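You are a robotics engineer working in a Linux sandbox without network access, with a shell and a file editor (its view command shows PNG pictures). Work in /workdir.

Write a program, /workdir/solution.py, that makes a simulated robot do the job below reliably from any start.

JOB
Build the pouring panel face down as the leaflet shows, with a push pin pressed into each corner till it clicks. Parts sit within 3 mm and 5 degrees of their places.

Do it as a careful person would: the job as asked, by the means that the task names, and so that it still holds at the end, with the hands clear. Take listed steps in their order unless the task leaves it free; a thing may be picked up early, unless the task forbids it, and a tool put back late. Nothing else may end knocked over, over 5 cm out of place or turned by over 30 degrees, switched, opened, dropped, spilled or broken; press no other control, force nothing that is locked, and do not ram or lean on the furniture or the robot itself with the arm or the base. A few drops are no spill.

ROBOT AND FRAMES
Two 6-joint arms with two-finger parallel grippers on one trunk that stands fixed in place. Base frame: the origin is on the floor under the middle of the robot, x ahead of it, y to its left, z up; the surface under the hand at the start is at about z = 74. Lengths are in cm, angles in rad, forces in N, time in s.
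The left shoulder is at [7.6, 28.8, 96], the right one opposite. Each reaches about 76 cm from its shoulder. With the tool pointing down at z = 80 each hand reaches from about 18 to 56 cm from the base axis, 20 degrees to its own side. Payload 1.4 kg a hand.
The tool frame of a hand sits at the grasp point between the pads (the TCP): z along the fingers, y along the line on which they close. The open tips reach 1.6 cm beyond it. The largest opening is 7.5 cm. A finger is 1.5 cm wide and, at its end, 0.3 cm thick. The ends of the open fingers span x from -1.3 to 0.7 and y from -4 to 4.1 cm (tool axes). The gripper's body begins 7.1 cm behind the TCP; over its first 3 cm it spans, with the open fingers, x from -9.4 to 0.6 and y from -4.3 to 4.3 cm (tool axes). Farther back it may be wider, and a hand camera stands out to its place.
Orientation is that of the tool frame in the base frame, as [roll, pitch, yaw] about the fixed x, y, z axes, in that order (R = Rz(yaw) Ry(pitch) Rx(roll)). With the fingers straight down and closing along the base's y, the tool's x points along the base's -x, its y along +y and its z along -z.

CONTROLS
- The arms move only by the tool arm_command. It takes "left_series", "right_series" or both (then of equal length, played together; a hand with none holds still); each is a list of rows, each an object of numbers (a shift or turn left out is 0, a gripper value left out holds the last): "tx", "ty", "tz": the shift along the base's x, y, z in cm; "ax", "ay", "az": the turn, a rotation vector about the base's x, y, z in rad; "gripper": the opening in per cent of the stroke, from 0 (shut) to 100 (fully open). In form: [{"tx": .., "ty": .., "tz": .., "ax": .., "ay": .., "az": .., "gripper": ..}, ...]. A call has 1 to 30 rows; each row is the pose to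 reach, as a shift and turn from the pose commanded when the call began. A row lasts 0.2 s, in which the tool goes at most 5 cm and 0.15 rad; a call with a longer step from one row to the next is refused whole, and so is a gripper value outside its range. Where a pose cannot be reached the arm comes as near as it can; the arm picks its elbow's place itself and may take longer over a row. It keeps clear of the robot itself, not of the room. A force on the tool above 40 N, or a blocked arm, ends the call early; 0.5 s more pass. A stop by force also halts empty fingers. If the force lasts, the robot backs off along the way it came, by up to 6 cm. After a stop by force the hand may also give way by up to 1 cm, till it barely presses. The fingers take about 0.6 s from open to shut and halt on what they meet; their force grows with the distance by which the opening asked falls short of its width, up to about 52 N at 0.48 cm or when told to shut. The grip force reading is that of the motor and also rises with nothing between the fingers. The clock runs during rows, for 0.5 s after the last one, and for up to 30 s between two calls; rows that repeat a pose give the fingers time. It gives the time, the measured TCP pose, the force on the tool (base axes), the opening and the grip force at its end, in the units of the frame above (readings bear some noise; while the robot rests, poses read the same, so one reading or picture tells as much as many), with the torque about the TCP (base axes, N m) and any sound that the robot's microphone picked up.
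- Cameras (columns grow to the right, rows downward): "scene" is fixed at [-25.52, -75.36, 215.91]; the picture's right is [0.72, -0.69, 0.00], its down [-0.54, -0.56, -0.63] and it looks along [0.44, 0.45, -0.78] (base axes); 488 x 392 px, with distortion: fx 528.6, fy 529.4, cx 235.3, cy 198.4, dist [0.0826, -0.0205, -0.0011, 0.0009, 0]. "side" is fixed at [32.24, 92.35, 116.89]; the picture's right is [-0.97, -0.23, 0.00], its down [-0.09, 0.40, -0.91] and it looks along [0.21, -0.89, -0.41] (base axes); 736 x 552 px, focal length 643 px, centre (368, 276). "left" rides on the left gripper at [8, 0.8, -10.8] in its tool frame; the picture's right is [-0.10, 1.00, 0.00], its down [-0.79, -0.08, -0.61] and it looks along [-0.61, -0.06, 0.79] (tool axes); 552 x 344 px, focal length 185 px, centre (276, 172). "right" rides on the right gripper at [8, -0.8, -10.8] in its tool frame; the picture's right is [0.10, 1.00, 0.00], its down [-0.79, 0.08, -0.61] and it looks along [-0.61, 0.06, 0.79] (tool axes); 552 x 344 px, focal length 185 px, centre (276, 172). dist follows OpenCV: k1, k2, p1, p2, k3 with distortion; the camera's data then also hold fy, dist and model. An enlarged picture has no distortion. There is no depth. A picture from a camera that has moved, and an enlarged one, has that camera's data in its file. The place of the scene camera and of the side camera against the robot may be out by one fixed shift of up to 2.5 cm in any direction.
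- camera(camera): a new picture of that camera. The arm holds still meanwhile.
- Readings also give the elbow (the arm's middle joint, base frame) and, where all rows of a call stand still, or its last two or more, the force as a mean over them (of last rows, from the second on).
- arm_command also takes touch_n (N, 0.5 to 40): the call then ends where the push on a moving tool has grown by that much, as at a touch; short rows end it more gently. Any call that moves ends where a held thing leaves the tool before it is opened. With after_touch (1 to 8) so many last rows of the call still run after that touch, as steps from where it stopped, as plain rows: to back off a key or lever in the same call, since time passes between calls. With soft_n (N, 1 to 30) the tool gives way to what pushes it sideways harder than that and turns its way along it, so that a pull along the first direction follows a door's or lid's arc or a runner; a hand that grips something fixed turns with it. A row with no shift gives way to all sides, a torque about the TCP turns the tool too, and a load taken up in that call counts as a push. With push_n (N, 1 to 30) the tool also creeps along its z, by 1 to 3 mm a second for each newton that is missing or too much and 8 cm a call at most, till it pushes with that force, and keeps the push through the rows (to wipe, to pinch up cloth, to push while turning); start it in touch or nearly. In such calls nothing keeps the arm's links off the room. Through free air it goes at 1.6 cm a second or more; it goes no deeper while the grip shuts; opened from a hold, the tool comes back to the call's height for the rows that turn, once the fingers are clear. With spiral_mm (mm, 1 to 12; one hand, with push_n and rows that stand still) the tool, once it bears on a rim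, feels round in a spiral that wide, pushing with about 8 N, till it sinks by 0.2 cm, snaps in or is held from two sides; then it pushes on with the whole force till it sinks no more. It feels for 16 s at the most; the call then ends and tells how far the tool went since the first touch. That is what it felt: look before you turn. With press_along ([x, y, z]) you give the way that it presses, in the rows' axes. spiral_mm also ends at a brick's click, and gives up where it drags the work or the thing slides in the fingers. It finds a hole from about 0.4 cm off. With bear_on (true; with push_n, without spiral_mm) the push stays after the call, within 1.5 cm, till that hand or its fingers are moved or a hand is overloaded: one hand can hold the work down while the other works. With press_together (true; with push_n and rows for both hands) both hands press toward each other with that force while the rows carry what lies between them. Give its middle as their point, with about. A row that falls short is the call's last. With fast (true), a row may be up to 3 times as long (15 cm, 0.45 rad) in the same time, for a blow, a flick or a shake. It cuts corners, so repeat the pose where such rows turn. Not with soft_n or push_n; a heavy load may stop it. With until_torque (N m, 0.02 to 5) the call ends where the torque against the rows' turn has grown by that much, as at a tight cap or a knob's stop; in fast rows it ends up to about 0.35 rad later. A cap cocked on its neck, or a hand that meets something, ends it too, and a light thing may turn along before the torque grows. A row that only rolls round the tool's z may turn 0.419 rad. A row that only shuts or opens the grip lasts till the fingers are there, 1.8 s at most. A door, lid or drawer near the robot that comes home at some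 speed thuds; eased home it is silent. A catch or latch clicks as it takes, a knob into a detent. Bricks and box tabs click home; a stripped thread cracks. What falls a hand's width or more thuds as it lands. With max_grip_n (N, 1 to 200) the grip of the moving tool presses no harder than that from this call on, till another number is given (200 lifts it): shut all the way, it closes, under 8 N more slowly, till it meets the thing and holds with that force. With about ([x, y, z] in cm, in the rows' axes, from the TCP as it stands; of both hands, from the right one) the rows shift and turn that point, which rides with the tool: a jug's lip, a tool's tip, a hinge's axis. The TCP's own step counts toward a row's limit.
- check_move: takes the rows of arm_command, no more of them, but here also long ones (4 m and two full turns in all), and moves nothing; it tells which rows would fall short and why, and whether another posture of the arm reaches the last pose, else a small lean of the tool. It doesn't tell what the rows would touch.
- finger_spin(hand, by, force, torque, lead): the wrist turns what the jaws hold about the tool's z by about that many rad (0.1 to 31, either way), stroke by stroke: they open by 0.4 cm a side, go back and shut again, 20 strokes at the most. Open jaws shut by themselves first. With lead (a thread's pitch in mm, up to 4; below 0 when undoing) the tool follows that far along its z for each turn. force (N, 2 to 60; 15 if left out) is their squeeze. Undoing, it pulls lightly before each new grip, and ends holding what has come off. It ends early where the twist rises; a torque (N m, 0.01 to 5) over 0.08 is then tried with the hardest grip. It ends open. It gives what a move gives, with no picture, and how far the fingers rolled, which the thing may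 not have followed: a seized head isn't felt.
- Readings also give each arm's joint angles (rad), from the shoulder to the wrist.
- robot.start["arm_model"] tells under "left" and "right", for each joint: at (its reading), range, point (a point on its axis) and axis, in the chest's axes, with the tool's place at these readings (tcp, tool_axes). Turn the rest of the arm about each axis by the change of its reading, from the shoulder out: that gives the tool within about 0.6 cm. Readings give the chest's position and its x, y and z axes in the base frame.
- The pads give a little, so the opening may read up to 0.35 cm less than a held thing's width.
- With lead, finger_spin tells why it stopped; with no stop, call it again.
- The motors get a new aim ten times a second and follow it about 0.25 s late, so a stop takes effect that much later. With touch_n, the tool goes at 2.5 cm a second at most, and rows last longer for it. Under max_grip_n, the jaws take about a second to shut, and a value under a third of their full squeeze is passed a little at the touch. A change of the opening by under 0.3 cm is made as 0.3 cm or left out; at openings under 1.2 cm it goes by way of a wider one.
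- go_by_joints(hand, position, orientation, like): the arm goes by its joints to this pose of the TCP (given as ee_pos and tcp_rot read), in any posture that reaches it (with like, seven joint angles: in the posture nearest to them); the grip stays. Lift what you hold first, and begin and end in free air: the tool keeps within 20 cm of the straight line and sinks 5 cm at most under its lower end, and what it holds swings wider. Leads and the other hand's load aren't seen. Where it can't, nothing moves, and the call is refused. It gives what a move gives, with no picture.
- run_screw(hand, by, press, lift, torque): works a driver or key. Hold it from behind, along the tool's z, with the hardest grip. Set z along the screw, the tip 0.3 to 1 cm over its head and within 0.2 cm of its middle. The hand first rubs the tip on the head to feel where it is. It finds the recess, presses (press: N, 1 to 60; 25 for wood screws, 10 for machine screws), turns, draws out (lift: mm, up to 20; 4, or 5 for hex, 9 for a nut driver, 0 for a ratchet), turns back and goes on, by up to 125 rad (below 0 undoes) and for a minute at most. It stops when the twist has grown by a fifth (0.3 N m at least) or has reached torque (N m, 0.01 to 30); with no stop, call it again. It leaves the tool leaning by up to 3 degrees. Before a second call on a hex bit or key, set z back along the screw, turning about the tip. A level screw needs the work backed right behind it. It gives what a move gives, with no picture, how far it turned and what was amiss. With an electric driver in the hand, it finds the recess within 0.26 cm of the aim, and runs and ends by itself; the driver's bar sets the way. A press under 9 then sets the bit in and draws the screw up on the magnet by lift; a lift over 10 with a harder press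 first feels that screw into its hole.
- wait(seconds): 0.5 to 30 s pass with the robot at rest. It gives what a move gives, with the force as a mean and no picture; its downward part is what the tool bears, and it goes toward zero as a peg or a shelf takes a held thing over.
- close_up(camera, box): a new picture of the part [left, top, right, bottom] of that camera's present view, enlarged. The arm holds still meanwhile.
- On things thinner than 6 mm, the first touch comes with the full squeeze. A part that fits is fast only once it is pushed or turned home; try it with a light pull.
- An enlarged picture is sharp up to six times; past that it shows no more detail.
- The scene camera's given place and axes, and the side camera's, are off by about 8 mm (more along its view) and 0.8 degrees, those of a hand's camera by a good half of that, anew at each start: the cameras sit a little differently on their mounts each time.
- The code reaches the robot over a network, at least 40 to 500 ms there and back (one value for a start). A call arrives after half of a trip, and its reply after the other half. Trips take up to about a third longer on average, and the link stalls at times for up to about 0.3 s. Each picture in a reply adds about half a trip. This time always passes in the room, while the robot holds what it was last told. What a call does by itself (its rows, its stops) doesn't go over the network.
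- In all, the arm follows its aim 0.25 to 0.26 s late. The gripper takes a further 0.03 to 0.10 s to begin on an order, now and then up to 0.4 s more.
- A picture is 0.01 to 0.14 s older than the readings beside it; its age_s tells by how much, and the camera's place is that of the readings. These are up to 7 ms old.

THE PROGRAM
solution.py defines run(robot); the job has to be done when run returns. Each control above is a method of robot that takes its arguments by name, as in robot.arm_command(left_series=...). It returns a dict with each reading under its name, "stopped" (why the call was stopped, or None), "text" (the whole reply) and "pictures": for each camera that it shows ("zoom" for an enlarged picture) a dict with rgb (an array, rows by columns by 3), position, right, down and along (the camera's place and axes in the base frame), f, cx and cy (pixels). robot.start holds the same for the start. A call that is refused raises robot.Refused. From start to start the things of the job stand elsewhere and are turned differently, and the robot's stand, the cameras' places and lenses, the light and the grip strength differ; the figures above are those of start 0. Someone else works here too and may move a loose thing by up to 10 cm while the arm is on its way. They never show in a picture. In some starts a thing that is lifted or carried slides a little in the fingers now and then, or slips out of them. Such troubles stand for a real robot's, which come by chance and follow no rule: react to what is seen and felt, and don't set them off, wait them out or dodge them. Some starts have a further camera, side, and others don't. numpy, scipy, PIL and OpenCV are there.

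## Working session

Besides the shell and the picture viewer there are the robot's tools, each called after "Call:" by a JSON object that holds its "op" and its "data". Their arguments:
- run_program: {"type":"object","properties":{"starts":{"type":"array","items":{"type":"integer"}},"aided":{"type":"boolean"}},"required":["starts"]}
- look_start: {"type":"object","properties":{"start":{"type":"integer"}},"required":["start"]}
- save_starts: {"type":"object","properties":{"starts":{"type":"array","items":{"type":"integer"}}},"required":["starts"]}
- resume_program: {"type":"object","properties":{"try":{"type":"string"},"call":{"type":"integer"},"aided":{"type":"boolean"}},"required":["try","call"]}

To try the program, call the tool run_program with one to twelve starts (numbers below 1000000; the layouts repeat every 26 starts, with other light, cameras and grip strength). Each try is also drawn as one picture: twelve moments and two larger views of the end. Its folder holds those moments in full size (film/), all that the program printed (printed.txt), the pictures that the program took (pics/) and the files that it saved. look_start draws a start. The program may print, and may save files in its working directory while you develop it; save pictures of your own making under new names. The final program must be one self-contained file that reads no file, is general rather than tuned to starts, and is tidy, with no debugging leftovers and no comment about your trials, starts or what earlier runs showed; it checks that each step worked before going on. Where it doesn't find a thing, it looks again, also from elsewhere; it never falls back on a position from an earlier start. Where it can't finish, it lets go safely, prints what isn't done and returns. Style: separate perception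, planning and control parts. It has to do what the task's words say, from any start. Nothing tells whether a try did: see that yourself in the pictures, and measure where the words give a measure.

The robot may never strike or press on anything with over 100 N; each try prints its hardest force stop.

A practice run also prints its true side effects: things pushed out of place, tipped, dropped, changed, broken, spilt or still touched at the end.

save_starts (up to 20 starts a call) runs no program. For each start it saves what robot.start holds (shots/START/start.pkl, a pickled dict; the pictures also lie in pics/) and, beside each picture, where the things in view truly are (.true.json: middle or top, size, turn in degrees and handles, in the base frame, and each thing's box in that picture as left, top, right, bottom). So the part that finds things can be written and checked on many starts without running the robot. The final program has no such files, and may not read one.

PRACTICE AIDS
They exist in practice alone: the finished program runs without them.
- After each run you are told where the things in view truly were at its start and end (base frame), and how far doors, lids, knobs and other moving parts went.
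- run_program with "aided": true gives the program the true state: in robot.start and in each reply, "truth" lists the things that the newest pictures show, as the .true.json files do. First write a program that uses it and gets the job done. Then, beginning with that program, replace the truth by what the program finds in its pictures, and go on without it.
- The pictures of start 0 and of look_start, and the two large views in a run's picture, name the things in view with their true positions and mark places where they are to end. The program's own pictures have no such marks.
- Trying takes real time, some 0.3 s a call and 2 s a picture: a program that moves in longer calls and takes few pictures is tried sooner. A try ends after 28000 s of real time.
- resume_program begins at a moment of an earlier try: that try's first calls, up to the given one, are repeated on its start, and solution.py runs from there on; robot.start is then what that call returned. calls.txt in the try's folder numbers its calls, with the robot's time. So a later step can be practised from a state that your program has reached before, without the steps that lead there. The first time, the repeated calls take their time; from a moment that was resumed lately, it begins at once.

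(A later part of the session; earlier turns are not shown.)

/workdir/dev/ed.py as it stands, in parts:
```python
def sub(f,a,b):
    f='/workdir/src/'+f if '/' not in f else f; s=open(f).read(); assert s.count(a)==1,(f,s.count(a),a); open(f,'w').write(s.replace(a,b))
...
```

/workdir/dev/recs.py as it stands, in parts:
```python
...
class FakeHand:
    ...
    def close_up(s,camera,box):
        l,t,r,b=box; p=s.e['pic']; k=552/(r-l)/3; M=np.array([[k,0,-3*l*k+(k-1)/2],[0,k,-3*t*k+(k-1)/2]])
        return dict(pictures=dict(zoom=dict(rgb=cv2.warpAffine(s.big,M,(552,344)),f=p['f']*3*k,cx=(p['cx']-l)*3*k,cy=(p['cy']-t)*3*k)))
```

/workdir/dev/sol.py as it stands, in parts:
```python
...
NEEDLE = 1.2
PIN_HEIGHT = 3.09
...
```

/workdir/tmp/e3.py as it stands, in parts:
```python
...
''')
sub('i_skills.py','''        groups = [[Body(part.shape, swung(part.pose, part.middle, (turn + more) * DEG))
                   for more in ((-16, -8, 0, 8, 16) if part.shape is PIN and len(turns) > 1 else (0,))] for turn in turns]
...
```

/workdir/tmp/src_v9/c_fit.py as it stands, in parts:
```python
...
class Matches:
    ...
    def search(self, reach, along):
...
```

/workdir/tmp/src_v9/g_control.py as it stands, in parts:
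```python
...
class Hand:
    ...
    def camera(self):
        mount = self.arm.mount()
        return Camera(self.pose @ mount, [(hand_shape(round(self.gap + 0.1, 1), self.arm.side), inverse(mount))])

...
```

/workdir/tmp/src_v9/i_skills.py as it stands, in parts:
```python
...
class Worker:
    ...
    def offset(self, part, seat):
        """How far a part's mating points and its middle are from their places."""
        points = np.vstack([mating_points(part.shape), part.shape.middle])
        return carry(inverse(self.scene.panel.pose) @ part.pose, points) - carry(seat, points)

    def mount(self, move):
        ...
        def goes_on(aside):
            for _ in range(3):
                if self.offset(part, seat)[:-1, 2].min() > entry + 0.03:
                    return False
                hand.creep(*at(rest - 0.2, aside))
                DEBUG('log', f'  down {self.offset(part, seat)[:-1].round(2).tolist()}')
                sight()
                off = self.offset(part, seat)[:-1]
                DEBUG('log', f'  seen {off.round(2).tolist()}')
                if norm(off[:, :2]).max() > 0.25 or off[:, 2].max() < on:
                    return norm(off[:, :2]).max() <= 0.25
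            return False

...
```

```bash
cd /workdir && sed -n 1,215p src/b_shapes.py
```

```text
TABLE, MAT, WOOD, DOWEL, CHERRY, BLUE, STEEL, HAND, HOLE, CARD = range(10)


class Shape:
    """Convex solids, with the edges of them that a camera can see."""

    def __init__(self, name):
        self.name = name
        self.solids = []     # (face normals, face offsets, material, middle, radius)
        self.corners = []    # the solids' vertices
        self.lines = []      # (from, to)
        self.rings = []      # (middle, radius, is a hole); their axis is z
        self.cones = []      # (x, y, lower (radius, z), upper (radius, z))

    def solid(self, points, material):
        points = np.array(points, float)
        faces = np.unique(ConvexHull(points).equations.round(7), axis=0)
        middle = (points.min(0) + points.max(0)) / 2
        self.solids.append((faces[:, :3], -faces[:, 3], material, middle, norm(points - middle).max()))
        self.corners.append(points)

    def prism(self, outline, low, high, material):
        self.solid([(x, y, z) for x, y in outline for z in (low, high)], material)
        for a, b in zip(outline, outline[1:] + outline[:1]):
            for line in (((*a, low), (*b, low)), ((*a, high), (*b, high)), ((*a, low), (*a, high))):
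                self.lines.append(np.array(line, float))

    def box(self, x0, x1, y0, y1, low, high, material):
        self.prism([(x0, y0), (x1, y0), (x1, y1), (x0, y1)], low, high, material)

    def turned(self, x, y, profile, material):
        """A convex body of revolution; profile lists (radius, z)."""
        around = np.arange(20) * np.pi / 10
        self.solid([(x + r * np.cos(a), y + r * np.sin(a), z) for r, z in profile for a in around], material)
        self.cones += [(x, y, *pair) for pair in zip(profile, profile[1:])]

    def ring(self, x, y, z, radius, hole=False):
        self.rings.append((np.array([x, y, z], float), radius, hole))

    def edge_points(self, eye, spacing):
        """Points on the edges as seen from eye, their tangents, and which lie on a hole's rim."""
        lines = list(self.lines)
        for x, y, (r0, z0), (r1, z1) in self.cones:
            away = eye - (x, y, z0)
            cosine = (r0 + (r1 - r0) / (z1 - z0) * away[2]) / max(norm(away[:2]), 1e-6)
            if abs(cosine) < 0.9:
                for a in np.arctan2(away[1], away[0]) + np.arccos(cosine) * np.array([1, -1]):
                    lines.append(np.array([(x + r * np.cos(a), y + r * np.sin(a), z) for r, z in ((r0, z0), (r1, z1))]))
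        points, tangents, holes = [], [], []
        for a, b in lines:
            n = int(np.clip(round(norm(b - a) / spacing), 1, 150))
            points.append(a + np.outer((np.arange(n) + 0.5) / n, b - a))
            tangents.append(np.tile(unit(b - a), (n, 1)))
            holes.append(np.zeros(n, bool))
        for middle, radius, hole in self.rings:
            n = int(np.clip(2 * np.pi * radius / spacing, 10, 48))
            a = np.arange(n) * 2 * np.pi / n
            points.append(middle + radius * np.c_[np.cos(a), np.sin(a), 0 * a])
            tangents.append(np.c_[-np.sin(a), np.cos(a), 0 * a])
            holes.append(np.full(n, hole))
        return np.vstack(points), np.vstack(tangents), np.concatenate(holes)

    def cast(self, eye, rays, shrink=0.0):
        """Where rays from eye first meet the shape (in ray lengths), the material and the normal there."""
        first = np.full(len(rays), np.inf)
        material = np.zeros(len(rays), int)
        normal = np.zeros((len(rays), 3))
        heading = unit(rays)
        for normals, offsets, stuff, middle, radius in self.solids:
            to_middle = middle - eye
            near = np.flatnonzero(to_middle @ to_middle - (heading @ to_middle) ** 2 < (radius + abs(shrink)) ** 2)
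            if not len(near):
                continue
            slope = rays[near] @ normals.T + 1e-12
            reach = (offsets - shrink - normals @ eye) / slope
            entries = np.where(slope < 0, reach, -np.inf)
            entry = entries.max(1)
            hit = (entry < np.where(slope > 0, reach, np.inf).min(1)) & (entry > 0) & (entry < first[near])
            first[near[hit]] = entry[hit]
            material[near[hit]] = stuff
            normal[near[hit]] = normals[entries[hit].argmax(1)]
        return first, material, normal

    def distance(self, points):
        """How far points lie outside the shape; near its corners a little less than that."""
        return np.min([(points @ normals.T - offsets).max(1) for normals, offsets, *_ in self.solids], axis=0)

    def bounds(self):
        corners = np.vstack(self.corners)
        return corners.min(0), corners.max(0)

    def middle(self):
        return np.mean(self.bounds, 0)

    def skin(self):
        """Points all over the surface, closer together on small solids."""
        found = []
        for corners, (*_, radius) in zip(self.corners, self.solids):
            spacing = 0.45 if radius < 3 else 0.9
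            points = [corners]
            for triangle in corners[ConvexHull(corners).simplices]:
                count = int(norm(triangle - np.roll(triangle, 1, 0)).max() / spacing * 2) + 2
                u, v = grid(*[np.linspace(0, 1, count)] * 2)
                points.append(np.c_[u, v, 1 - u - v][u + v < 1.001] @ triangle)
            points = np.vstack(points)
            points = points[np.unique(np.round(points / spacing), axis=0, return_index=True)[1]]
            found += [points, corners[:12]]
        return np.vstack(found)


TABLE_Z = 74.0
MAT_THICK = 0.3
PANEL_HALF = np.array([10.15, 12.7])
PANEL_THICK = 0.6
PANEL_Z = TABLE_Z + MAT_THICK + PANEL_THICK
BAR_HALF_WIDTH = 1.2
BAR_HEIGHT = 2.0
DOWELS = (PANEL_HALF - BAR_HALF_WIDTH) * [(1, 1), (-1, 1), (-1, -1), (1, -1)]
DOWEL_RADIUS = 0.49
DOWEL_HEIGHT = 2.5
HOLE_RADIUS = 0.54
BLOCK_HALF = 2.8
BLOCK_PLATE = 0.5
BLOCK_HEIGHT = 1.9
BLOCK_HOLE = np.array([-1.6, -1.6, BLOCK_HEIGHT])
NEEDLE = 1.2
PIN_HEIGHT = 3.09
PIN_RADIUS = 1.29
PIN_HEAD = np.array([0, 0, 2.82])
PIN_WIDTH = 2.0
PIN_SLOPE = 5.4 * DEG
LEAFLET_HALF = 21
LEAFLET_NEAREST = 16    # behind the panel's middle
LEAFLET_TOP = (15.2, 26.4)
FINGER_TIP = 1.52
FULL_GAP = 7.5


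def panel_shape():
    """Origin: the middle of the upper face; y runs along the long sides."""
    shape = Shape('panel')
    shape.box(-PANEL_HALF[0], PANEL_HALF[0], -PANEL_HALF[1], PANEL_HALF[1], -PANEL_THICK, 0, WOOD)
    for x, y in DOWELS:
        shape.turned(x, y, [(DOWEL_RADIUS, 0), (DOWEL_RADIUS, DOWEL_HEIGHT - 0.2), (0.36, DOWEL_HEIGHT)], DOWEL)
        shape.ring(x, y, 0, DOWEL_RADIUS)
        shape.ring(x, y, DOWEL_HEIGHT, 0.26, hole=True)
    return shape


def mat_shape():
    shape = Shape('mat')
    shape.box(-13, 13, -15.5, 15.5, 0, MAT_THICK, MAT)
    return shape


def bar_shape(name, half, lap_below):
    """Origin: the middle of the underside; x runs along the bar."""
    shape = Shape(name)
    w, shoulder = BAR_HALF_WIDTH, half - 2 * BAR_HALF_WIDTH
    low, high = (0, BAR_HEIGHT / 2) if lap_below else (BAR_HEIGHT / 2, BAR_HEIGHT)
    shape.box(-half, half, -w, w, low, high, WOOD)
    shape.box(-shoulder, shoulder, -w, w, BAR_HEIGHT - high, BAR_HEIGHT - low, WOOD)
    for x in (w - half, half - w):
        shape.ring(x, 0, high, HOLE_RADIUS, hole=True)
        shape.ring(x, 0, low, HOLE_RADIUS, hole=True)
    return shape


def block_shape():
    """Origin: under the middle of the plate, level with the foot's sole; the hole lies toward -x, -y."""
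    shape = Shape('corner block')
    h, cut, inner = BLOCK_HALF, 1.2, -0.35
    shape.prism([(-h, -h), (h, -h), (h, cut), (cut, h), (-h, h)], BLOCK_HEIGHT - BLOCK_PLATE, BLOCK_HEIGHT, CHERRY)
    shape.prism([(inner, inner), (h, inner), (h, cut), (cut, h), (inner, h)], 0, BLOCK_HEIGHT - BLOCK_PLATE, CHERRY)
    shape.ring(*BLOCK_HOLE, HOLE_RADIUS, hole=True)
    shape.ring(*BLOCK_HOLE[:2], BLOCK_HEIGHT - BLOCK_PLATE, HOLE_RADIUS, hole=True)
    return shape


def pin_shape():
    """Origin: the root of the needle; z runs from there to the head."""
    shape = Shape('push pin')
    shape.turned(0, 0, [(PIN_RADIUS, 0), (PIN_RADIUS, 0.16), (1.21, 0.34), (0.75, 0.75)], BLUE)
    shape.turned(0, 0, [(0.75, 0.75), (0.65, 2.4)], BLUE)
    shape.turned(0, 0, [(0.65, 2.4), (1.01, 2.65), (1.01, 2.99), (0.89, PIN_HEIGHT)], BLUE)
    shape.turned(0, 0, [(0.09, -NEEDLE), (0.09, 0)], STEEL)
    for radius, z in ((PIN_RADIUS, 0), (PIN_RADIUS, 0.16), (1.01, 2.65), (1.01, 2.99), (0.89, PIN_HEIGHT)):
        shape.ring(0, 0, z, radius)
    return shape


def rack_shape():
    shape = Shape('rack')
    shape.box(-11, 11, -1.8, 1.8, 0, 1.6, WOOD)
    return shape


def leaflet_shape():
    """Origin: the middle of the front foot; the board leans back along x."""
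    shape = Shape('leaflet')
    corners = [(x, y, z) for x, z in ((0, 0), LEAFLET_TOP, (18.5, 0)) for y in (-LEAFLET_HALF, LEAFLET_HALF)]
    shape.solid(corners, CARD)
    board = np.array(corners)[[0, 1, 3, 2]]
    shape.lines += zip(board, np.roll(board, 1, 0))
    return shape


def block_of(name, *limits):
    shape = Shape(name)
    shape.box(*limits, HAND)
    return shape
```

```bash
cd /workdir && cp solution.py tmp/solution_stub.py && cat > solution.py <<'E'
def show(tag, r):
    print(tag, r.get('left_ee_pos'), r.get('left_tcp_rot'), r.get('left_force'), r.get('left_finger_gap'))
    for t in r.get('truth', []):
        s = str(t)
        if any(k in s for k in ('block', 'panel', 'bar')):
            print('   ', {k: v for k, v in t.items() if k not in ('box',)})

def run(robot):
    show('start', robot.start)
    show('cam', robot.camera(camera='left'))
    robot.close_up(camera='side', box=[200, 150, 520, 390]) if 'side' in robot.start.get('pictures', {}) else None
    robot.arm_command(left_series=[{'gripper': 95}] * 5)
    show('open', robot.camera(camera='left'))
E
sed -n 592,597p runs/044_start100/calls.txt | cut -c1-300
```

```text
592 789.3 s arm_command
593 790.3 s arm_command
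594 790.4 s close_up
595 792.0 s arm_command
596 792.1 s close_up
597 793.6 s arm_command
```

Call:
{"op": "resume_program", "data": {"try": "044_start100", "call": 598, "aided": true}}

```text
start 100: the program ran to its end; ended at 796 s after 3 calls; force stops 0; side effects: pp long1 is still touched; picture: runs/045_start100/film.png
truly, at the start (base frame, cm): long bar middle [63.5, 29.9, 75.0], turned 177.0 degrees; short bar middle [46.3, -12.4, 75.0], turned 169.0 degrees; long bar middle [43.1, 43.8, 75.0], turned -84.0 degrees; short bar middle [48.2, -20.9, 75.0], turned -1.0 degrees; corner block middle [51.8, 54.6, 74.9], turned -104.0 degrees; corner block middle [56.3, 45.6, 74.9], turned -172.0 degrees; corner block middle [74.7, -24.9, 74.9], turned -143.0 degrees; corner block middle [46.3, -29.4, 74.9], turned -89.0 degrees; blue push pin middle [52.8, -39.0, 75.2], turned -56.0 degrees; blue push pin middle [36.4, -27.2, 75.2], turned 146.0 degrees; blue push pin middle [67.5, -9.8, 75.2], turned -125.0 degrees; blue push pin middle [41.3, -39.4, 75.2], turned 173.0 degrees; birch panel middle [52.0, 7.0, 75.9], turned -90.0 degrees
truly, at the end (base frame, cm): long bar middle [57.2, 6.8, 75.9], turned 90.0 degrees; short bar middle [48.1, -4.6, 75.9], turned 180.0 degrees; long bar middle [39.1, 6.9, 75.9], turned 90.0 degrees; short bar middle [48.1, 18.4, 75.9], turned 0.0 degrees; corner block middle [40.8, 16.8, 76.5], turned 91.0 degrees; corner block middle [55.5, 16.8, 76.4], turned -1.0 degrees; corner block middle [40.7, -3.0, 76.5], turned -180.0 degrees; corner block middle [55.5, -3.1, 76.5], turned -90.0 degrees; blue push pin middle [52.8, -39.0, 75.2], turned -56.0 degrees; blue push pin middle [36.4,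 -27.2, 75.2], turned 146.0 degrees; blue push pin middle [40.9, -14.5, 75.2], turned -171.0 degrees; blue push pin middle [41.3, -39.4, 75.2], turned 173.0 degrees; birch panel middle [48.1, 6.9, 75.9], turned -90.0 degrees
_z': [74.3, 77.4]}
cam None None None None
    {'name': 'long bar', 'centre': [57.2, 6.8, 75.9], 'size': [25.4, 2.4, 2.0], 'yaw': 90.0, 'tilt': 0, 'foot_top_z': [74.9, 76.9]}
    {'name': 'short bar', 'centre': [48.1, -4.6, 75.9], 'size': [20.3, 2.4, 2.0], 'yaw': 180.0, 'tilt': 0, 'foot_top_z': [74.9, 76.9]}
    {'name': 'long bar', 'centre': [39.1, 6.9, 75.9], 'size': [25.4, 2.4, 2.0], 'yaw': 90.0, 'tilt': 0, 'foot_top_z': [74.9, 76.9]}
    {'name': 'short bar', 'centre': [48.1, 18.4, 75.9], 'size': [20.3, 2.4, 2.0], 'yaw': 0.0, 'tilt': 0, 'foot_top_z': [74.9, 76.9]}
    {'name': 'corner block', 'centre': [40.8, 16.8, 76.7], 'size': [5.6, 5.6, 1.9], 'yaw': 90.0, 'tilt': 1, 'foot_top_z': [75.8, 77.7]}
    {'name': 'corner block', 'centre': [55.5, 16.8, 76.4], 'size': [5.6, 5.6, 1.9], 'yaw': -1.0, 'tilt': 0, 'foot_top_z': [75.5, 77.4]}
    {'name': 'corner block', 'centre': [40.8, -3.0, 76.5], 'size': [5.6, 5.6, 1.9], 'yaw': -180.0, 'tilt': 0, 'foot_top_z': [75.5, 77.4]}
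    {'name': 'corner block', 'centre': [55.5, -3.1, 76.5], 'size': [5.6, 5.6, 1.9], 'yaw': -90.0, 'tilt': 0, 'foot_top_z': [75.5, 77.4]}
    {'name': 'birch panel', 'centre': [48.1, 6.9, 75.9], 'size': [25.4, 20.3, 3.1], 'yaw': -90.0, 'tilt': 0, 'foot_top_z': [74.3, 77.4]}
open None None None None
    {'name': 'long bar', 'centre': [57.2, 6.8, 75.9], 'size': [25.4, 2.4, 2.0], 'yaw': 90.0, 'tilt': 0, 'foot_top_z': [74.9, 76.9]}
    {'name': 'short bar', 'centre': [48.1, -4.6, 75.9], 'size': [20.3, 2.4, 2.0], 'yaw': 180.0, 'tilt': 0, 'foot_top_z': [74.9, 76.9]}
    {'name': 'long bar', 'centre': [39.1, 6.9, 75.9], 'size': [25.4, 2.4, 2.0], 'yaw': 90.0, 'tilt': 0, 'foot_top_z': [74.9, 76.9]}
    {'name': 'short bar', 'centre': [48.1, 18.4, 75.9], 'size': [20.3, 2.4, 2.0], 'yaw': 0.0, 'tilt': 0, 'foot_top_z': [74.9, 76.9]}
    {'name': 'corner block', 'centre': [40.8, 16.8, 76.5], 'size': [5.6, 5.6, 1.9], 'yaw': 91.0, 'tilt': 0, 'foot_top_z': [75.5, 77.4]}
    {'name': 'corner block', 'centre': [55.5, 16.8, 76.4], 'size': [5.6, 5.6, 1.9], 'yaw': -1.0, 'tilt': 0, 'foot_top_z': [75.5, 77.4]}
    {'name': 'corner block', 'centre': [40.7, -3.0, 76.5], 'size': [5.6, 5.6, 1.9], 'yaw': -180.0, 'tilt': 0, 'foot_top_z': [75.5, 77.4]}
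    {'name': 'corner block', 'centre': [55.5, -3.1, 76.5], 'size': [5.6, 5.6, 1.9], 'yaw': -90.0, 'tilt': 0, 'foot_top_z': [75.5, 77.4]}
    {'name': 'birch panel', 'centre': [48.1, 6.9, 75.9], 'size': [25.4, 20.3, 3.1], 'yaw': -90.0, 'tilt': 0, 'foot_top_z': [74.3, 77.4]}
```

```bash
cd /workdir && cat tmp/bm.py | head -40; python3 - <<'E'
import re,glob,json
rows=[]
for f in sorted(glob.glob('runs/04[0-4]_start*/log.txt')):
    cur=None
    for l in open(f):
        if re.search(r' (pick|mount|lay|press|rake|draw|review) ',l) or 'TROUBLE' in l:
            if cur and cur[1]: rows.append(cur+[l.strip()[:60] if 'TROUBLE' in l else ''])
            cur=[f.split('/')[1]+':'+l.split()[0],[]] if 'mount corner block' in l else None
        elif cur is not None:
            m=re.search(r'(entry|seen|plunged|inspect).*?\[\[(.*?)\]\]',l)
            if m:
                v=[float(x) for x in m.group(2).replace(',',' ').split()]
                cur[1].append((m.group(1),v))
print(len(rows))
import numpy as np
first=[]
for name,seq,tr in rows:
    seen=[v for k,v in seq if k=='seen']
    n=sum(k=='entry' for k,v in seq)
    if seen: first.append(seen[-1][2])
    if n>1 or len(seen)>1 or tr:
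        s=''
        for k,v in seq:
            if k=='entry': s+=' |'
            if k=='seen': s+=' %.2f/%.2f'%(np.hypot(*v[:2]),v[2])
            if k=='plunged': s+=' p%.2f'%v[2]
            if k=='inspect': s+=' i%.2f/%.2f'%(np.hypot(*v[:2]),v[2])
        print(name,s,tr)
print(np.histogram(first,np.arange(-.3,.8,.05)))
E
```

```text
import glob,re,sys
for d in sorted(glob.glob('runs/04[13]_*')):
    L=open(d+'/log.txt').read().split('\n'); out=[]; cur=None; grip=None
    for l in L:
        if ' grip ' in l and ' of 5.6' in l: grip=float(re.search(r'miss \[(.*?)\]',l).group(1).split()[2])
        if ' load ' in l and 'panel' not in l and cur is None: slip=re.search(r'slip \[(.*?)\]',l).group(1).split()
        m=re.search(r'mount corner block (\w+) cost (\S+)',l)
        if m: cur=dict(h=m.group(1)[0],c=m.group(2),seen=[],n=0,g=grip,slip=float(slip[2]))
        if cur:
            if 'entry' in l: cur['n']+=1
            if 'seen [[' in l: cur['seen'].append(eval(l.split('seen ')[1])[0][2])
            if 'inspect' in l or 'TROUBLE' in l:
                out.append(f"{cur['h']}{'N' if float(cur['c'])>1.2 else 'F'}{cur['n']} g{cur['g']:+.2f} s{cur['slip']:+.2f} z{min(cur['seen'],default=9):.2f}{'!' if 'TROUBLE' in l else ''}"); cur=None
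    print(d[5:],' | '.join(out))
223
040_start0:453  | p0.45 0.08/0.43 0.29/0.54 | p0.47 0.13/0.22 i0.06/-0.00 
040_start13:692  | p0.22 0.20/0.40 0.18/0.36 i0.09/0.00 
040_start19:745  | p0.57 | p0.13 0.13/0.14 i0.02/0.00 
040_start19:826  | p0.51 0.02/0.56 | p0.29 0.07/0.43 0.09/0.41 0.04/0.06 i0.07/0.00 
040_start19:908  | p0.50 0.04/0.59 | p0.47 0.23/0.57 | p0.45 0.22/0.07 i0.04/0.00 
040_start20:454  | p0.24 0.12/0.42 0.11/0.40 0.13/0.39 | p0.36 0.12/0.40 0.14/0.16 i0.03/0.00 
040_start20:625  | p0.54 | p0.39 0.20/0.47 0.21/0.49 0.22/0.51 | p0.41 0.22/0.57 | p0.42 0.05/0.48 0.31/0.78 | p0.56 i0.01/-0.00 
040_start22:582  | p0.42 0.13/0.45 0.11/0.53 | p0.45 0.17/0.63 | p0.52 0.20/0.66 | p0.59 | p0.65 705 TROUBLE the corner block does not go on its dowel
040_start22:706  | p0.50 0.17/0.56 | p0.55 i0.10/0.00 
040_start4:483  | p0.33 0.21/0.53 0.17/0.49 0.29/0.52 | p0.32 0.17/0.49 0.19/0.53 0.20/0.52 | p0.43 0.21/0.53 | p0.39 0.28/0.60 | p0.39 0.19/0.57 612 TROUBLE the corner block does not go on its dowel
040_start4:613  | p0.37 0.25/0.61 | p0.41 0.23/0.58 | p0.36 0.04/0.52 0.02/0.47 0.02/0.48 i0.11/0.00 
041_start28:570  | p0.67 | p0.19 0.10/0.21 i0.02/0.00 
041_start29:414  | p0.49 0.11/0.52 0.10/0.49 0.09/0.48 | p0.43 0.07/0.49 0.08/0.47 0.08/0.47 | p0.45 0.06/0.49 0.10/0.07 i0.05/0.00 
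041_start31:407  | p0.56 | p0.22 0.08/0.23 i0.08/0.00 
041_start36:653  | p0.46 0.25/0.64 | p0.35 0.08/0.77 | p0.16 0.12/0.08 i0.16/-0.00 
041_start37:431  | p0.42 0.17/0.42 0.17/0.41 0.15/0.39 | p0.16 0.08/0.04 i0.07/-0.00 
041_start37:540  | p0.24 0.06/0.38 0.08/0.41 0.09/0.40 | p0.40 0.09/0.44 0.11/0.45 0.12/0.44 | p0.75 | p0.37 0.23/0.44 0.22/0.45 0.10/0.48 | p0.38 0.13/0.47 0.14/0.46 0.11/0.46 655 TROUBLE the corner block does not go on its dowel
041_start37:683  | p0.52 0.09/0.41 0.15/0.49 0.16/0.52 | p0.46 0.38/0.71 | p0.27 0.04/0.29 i0.06/0.00 
041_start38:626  | p0.68 | p0.05 0.11/0.08 i0.06/0.00 
041_start40:740  | p0.43 0.07/0.49 0.07/0.47 0.07/0.47 | p0.53 0.06/0.50 0.07/0.48 0.09/0.15 i0.03/0.00 
041_start41:546  | p0.38 0.11/0.50 0.13/0.51 0.13/0.51 | p0.18 0.11/0.10 i0.03/0.00 
041_start41:644  | p0.42 0.10/0.48 0.11/0.51 0.15/0.57 | p0.25 0.05/0.16 i0.04/0.00 
041_start45:889  | p0.46 0.10/0.56 | p0.45 0.09/0.56 | p0.51 0.10/0.33 i0.14/0.00 
041_start45:981  | p0.63 | p0.72 | p0.74 | p0.67 | p0.43 0.14/0.44 0.14/0.43 0.14/0.43 1066 TROUBLE the corner block does not go on its dowel
041_start58:380  | p0.43 0.16/0.53 0.17/0.52 0.17/0.52 | p0.51 0.08/0.08 i0.06/0.00 
041_start69:748  | p0.58 | p0.20 0.04/0.25 i0.11/-0.00 
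042_start56:385  | p0.59 | p0.60 | p0.50 0.13/0.64 | p0.64 | p0.61 479 TROUBLE the corner block does not go on its dowel
042_start56:675  | p0.30 0.24/0.41 0.25/0.43 0.19/0.41 | p0.32 0.14/0.45 0.13/0.46 0.15/0.49 | p0.17 0.42/0.76 | p0.56 | p0.37 0.16/0.36 i0.03/-0.00 
042_start60:542  | p0.56 | p0.21 0.02/0.22 i0.07/0.00 
042_start60:637  | p0.34 0.20/0.39 0.21/0.39 0.21/0.40 | p0.50 0.14/0.64 | p0.35 0.19/0.39 0.19/0.40 0.20/0.41 | p0.53 | p0.55 766 TROUBLE the corner block does not go on its dowel
042_start63:744  | p0.32 0.12/0.26 i0.02/0.00 883 TROUBLE there is no way for a corner block
042_start67:564  | p1.00 | p0.22 0.26/0.40 | p0.26 0.17/0.29 i0.05/0.00 
042_start67:707  | p0.61 | p0.43 0.26/0.56 | p0.39 0.25/0.12 | p0.17 0.18/0.31 i0.08/-0.00 
042_start68:999  | p0.31 0.12/0.39 0.19/0.41 0.18/0.39 | p0.61 | p0.30 0.20/0.42 0.21/0.45 0.13/0.41 | p0.59 | p0.46 0.17/0.48 0.20/0.46 0.23/0.38 1099 TROUBLE the corner block does not go on its dowel
042_start68:1132  | p0.84 | p0.98 | p0.92 | p0.88 | p0.86 1270 TROUBLE the corner block does not go on its dowel
042_start68:1318  | p0.36 0.21/0.49 0.21/0.52 0.22/0.53 | p0.44 0.08/0.16 i0.11/0.00 1384 TROUBLE there is no way for a corner block
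042_start70:547  | p0.43 0.05/0.42 0.05/0.31 i0.02/0.00 
042_start70:661  | p0.64 | p0.88 | p0.63 | p0.67 | p0.49 0.42/0.90 799 TROUBLE the corner block does not go on its dowel
042_start70:828  | p0.60 | p0.63 | p0.73 | p0.76 | p0.61 922 TROUBLE the corner block does not go on its dowel
042_start70:981  | p0.48 0.06/0.47 0.06/0.44 0.05/0.38 i0.12/0.00 1016 TROUBLE there is no way for a corner block
042_start70:1127  | p0.34 0.12/0.44 0.06/0.21 i0.06/-0.00 
042_start76:661  | p0.51 0.19/0.46 0.04/0.47 0.03/0.41 | p0.46 0.00/0.43 0.10/0.07 i0.01/0.00 
043_start78:734  | p0.46 0.15/0.47 0.13/0.46 0.13/0.45 | p0.46 0.06/0.49 0.08/0.13 i0.04/0.00 
043_start82:367  | p0.53 | p0.56 | p0.61 | p0.60 | p0.62 441 TROUBLE the corner block does not go on its dowel
043_start82:575  | p0.36 0.03/0.40 0.02/0.41 0.01/0.42 | p0.46 0.01/0.43 0.01/0.44 0.01/0.44 | p0.48 0.01/0.44 0.01/0.43 0.00/0.44 | p0.40 0.02/0.43 0.01/0.43 0.01/0.43 | p0.60 702 TROUBLE the corner block does not go on its dowel
043_start86:378  | p0.43 0.20/0.46 0.18/0.45 0.18/0.44 | p0.49 0.06/0.50 0.11/0.10 i0.07/0.00 
043_start86:451  | p1.07 | p0.50 0.28/0.56 | p1.09 | p0.33 0.09/0.08 i0.05/0.00 
043_start91:536  | p0.56 | p0.35 0.14/0.38 i0.01/0.00 
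043_start91:606  | p0.35 0.10/0.39 0.11/0.40 0.09/0.07 i0.04/0.00 
043_start96:446  | p0.55 | p0.39 0.04/0.38 0.04/0.38 i0.01/0.00 
043_start98:593  | p0.54 | p0.51 0.05/0.56 | p0.53 | p0.67 | p0.55 673 TROUBLE the corner block does not go on its dowel
043_start98:747  | p0.53 0.05/0.49 0.04/0.46 0.04/0.45 | p0.46 0.02/0.45 0.02/0.44 0.02/0.43 | p0.51 0.10/0.47 0.10/0.45 0.08/0.42 | p0.73 | p0.41 0.13/0.44 0.12/0.43 0.13/0.43 852 TROUBLE the corner block does not go on its dowel
043_start98:879  | p0.49 0.04/0.55 | p0.53 0.13/0.62 | p0.82 | p0.58 | p0.80 963 TROUBLE the corner block does not go on its dowel
043_start98:996  | p0.59 | p0.50 0.02/0.49 0.03/0.47 0.04/0.47 | p0.39 0.10/0.09 i0.06/0.00 
043_start99:440  | p0.54 | p0.15 0.04/0.30 i0.14/-0.00 
044_start100:439  | p0.45 0.16/0.48 0.15/0.48 0.09/0.46 i0.04/0.00 
044_start100:507  | p0.68 | p0.22 0.07/0.25 i0.05/0.00 
044_start100:570  | p0.42 0.06/0.50 0.07/0.51 0.07/0.51 | p0.50 0.04/0.54 | p0.47 0.09/0.53 | p0.64 | p0.44 0.22/0.52 0.23/0.52 0.22/0.50 660 TROUBLE the corner block does not go on its dowel
044_start100:691  | p0.51 0.09/0.52 0.09/0.50 0.09/0.47 | p0.68 | p0.51 0.09/0.51 0.09/0.48 0.09/0.47 | p0.47 0.06/0.49 0.06/0.47 0.06/0.47 | p0.45 0.09/0.48 0.09/0.47 0.09/0.46 791 TROUBLE the corner block does not go on its dowel
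044_start101:616  | p0.39 0.12/0.50 0.12/0.51 0.12/0.49 | p0.62 | p0.39 0.21/0.52 0.23/0.55 | p0.66 | p0.40 0.03/0.51 0.09/0.55 708 TROUBLE the corner block does not go on its dowel
044_start101:799  | p0.48 0.11/0.47 0.15/0.40 i0.00/0.00 
044_start103:674  | p0.63 | p0.33 0.04/0.36 i0.01/0.00 
044_start109:478  | p0.10 0.29/0.18 | p0.20 0.16/0.12 i0.08/0.00 i0.29/0.53 525 TROUBLE a corner block does not sit right
044_start123:681  | p0.46 0.06/0.57 | p0.63 | p0.45 0.16/0.62 | p0.43 0.12/0.13 i0.16/0.00 
044_start123:777  | p0.82 | p0.85 | p0.86 | p0.05 0.09/0.08 i0.03/0.00 
(array([ 0,  0,  0,  0,  0,  0, 10, 37, 35, 24, 23, 26, 27, 16,  7,  5,  1,
        4,  2,  1,  0]), array([-3.00000000e-01, -2.50000000e-01, -2.00000000e-01, -1.50000000e-01,
       -1.00000000e-01, -5.00000000e-02, -5.55111512e-17,  5.00000000e-02,
        1.00000000e-01,  1.50000000e-01,  2.00000000e-01,  2.50000000e-01,
        3.00000000e-01,  3.50000000e-01,  4.00000000e-01,  4.50000000e-01,
        5.00000000e-01,  5.50000000e-01,  6.00000000e-01,  6.50000000e-01,
        7.00000000e-01,  7.50000000e-01]))
```

```bash
cd /workdir && export OMP_NUM_THREADS=1 OPENBLAS_NUM_THREADS=1 && cat dev/ed.py | head -30; python3 - <<'E'
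import sys; sys.path.insert(0,'dev')
from ed import *
sub('i_skills.py',"""            for _ in range(3):
                if self.offset(part, seat)[:-1, 2].min() > entry + 0.03:""","""            for leeway in np.arange(3) * 0.03 * (part.shape is BLOCK):
                if self.offset(part, seat)[:-1, 2].min() > entry + 0.03:""")
sub('i_skills.py',"off[:, 2].max() < on:","off[:, 2].max() < on + leeway:")
E
sed -n 140,160p src/f_plan.py; sed -n 164,168p src/h_survey.py; cat dev/resume.txt; cat dev/maxtr.txt
```

```text
def sub(f,a,b):
    f='/workdir/src/'+f if '/' not in f else f; s=open(f).read(); assert s.count(a)==1,(f,s.count(a),a); open(f,'w').write(s.replace(a,b))
def between(f,a,b,new):
    f='/workdir/src/'+f if '/' not in f else f; s=open(f).read(); assert s.count(a)==1,(f,s.count(a),a); i=s.index(a); j=len(s) if b is None else s.index(b,i); open(f,'w').write(s[:i]+new+s[j:])

    Where the fingers can't get at it from the sides, it is taken from end to end to be laid elsewhere; a little
    off its axis, if it lies against something.
    """
    pin = lying_pin(0, 0, 0, 0)
    head, middle = carry(pin, PIN_HEAD), carry(pin, PIN.middle)
    final = {(0, -38): 0.1, (0, -35): 0.0, (0, -30): 0.2, (180, 45): 12.0}
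    ways = {(yaw, lean): (lean - 5) ** 2 / 5000 for yaw in (0, 180) for lean in range(-25, 46, 10)} | final
    across = [Grasp(inverse(pin) @ pads_on(head, yaw * DEG, lean * DEG, 0.75), PIN_WIDTH, 3.5, cost,
                    final=(yaw, lean) in final)
              for (yaw, lean), cost in ways.items()]
    stances = [(lean, 0.0) for lean in range(-15, 46, 10)] + [*itertools.product(range(5, 36, 10), (0.35, -0.4))]
    lengthwise = [Grasp(inverse(pin) @ pads_on(middle + (0, side * ahead, 0), side * np.pi / 2, lean * DEG, 0.9),
                        PIN_HEIGHT + NEEDLE, 6.2, 1.5 + 4 * abs(ahead) + (lean - 5) ** 2 / 5000, final=False, exact=True)
                  for side in (-1, 1) for lean, ahead in stances]
    return across + lengthwise


def bar_turns(shape):
    """A bar on its side or its back is rolled so far that it falls onto its next side when it is let go."""
    for roll, to, lift in ((90, 38, 0.2), (-90, -38, 0.2), (180, 118, 0.5), (180, 242, 0.5)):
            for place in scan(hand, scene, max(LIKELY, 0.8 - 0.02 * turn)):
                need += 0.03 * total * around(place, 2.5)
            DEBUG('log', f'look {turn} {hand.name} {hand.pose[:3, 3].round()} ' + ' '.join(str(len(scene.parts(s))) for s in [*PARTS, RACK]))

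    def begin(self):
/workdir/runs/037_start0/st/991.pkl
12
```

```bash
cd /workdir && export OMP_NUM_THREADS=1 OPENBLAS_NUM_THREADS=1 && python3 - <<'E'
import sys; sys.path.insert(0,'dev')
from ed import *
sub('f_plan.py',"""                        PIN_HEIGHT + NEEDLE, 6.2, 1.5 + 4 * abs(ahead) + (lean - 5) ** 2 / 5000, final=False, exact=True)
""","""                        PIN_HEIGHT + NEEDLE, 6.2, 1.5 + 4 * abs(ahead) + (lean - 5) ** 2 / 5000,
                        final=False, exact=True)
""")
E
grep -n resume dev/exp_job.py; python3 dev/build.py exp_job && wc -l solution.py
```

```text
49:            path=open('/workdir/dev/resume.txt').read().strip(); job=load_state(path,R); R.n=int(os.path.basename(path)[:-4])
3 solution.py
```

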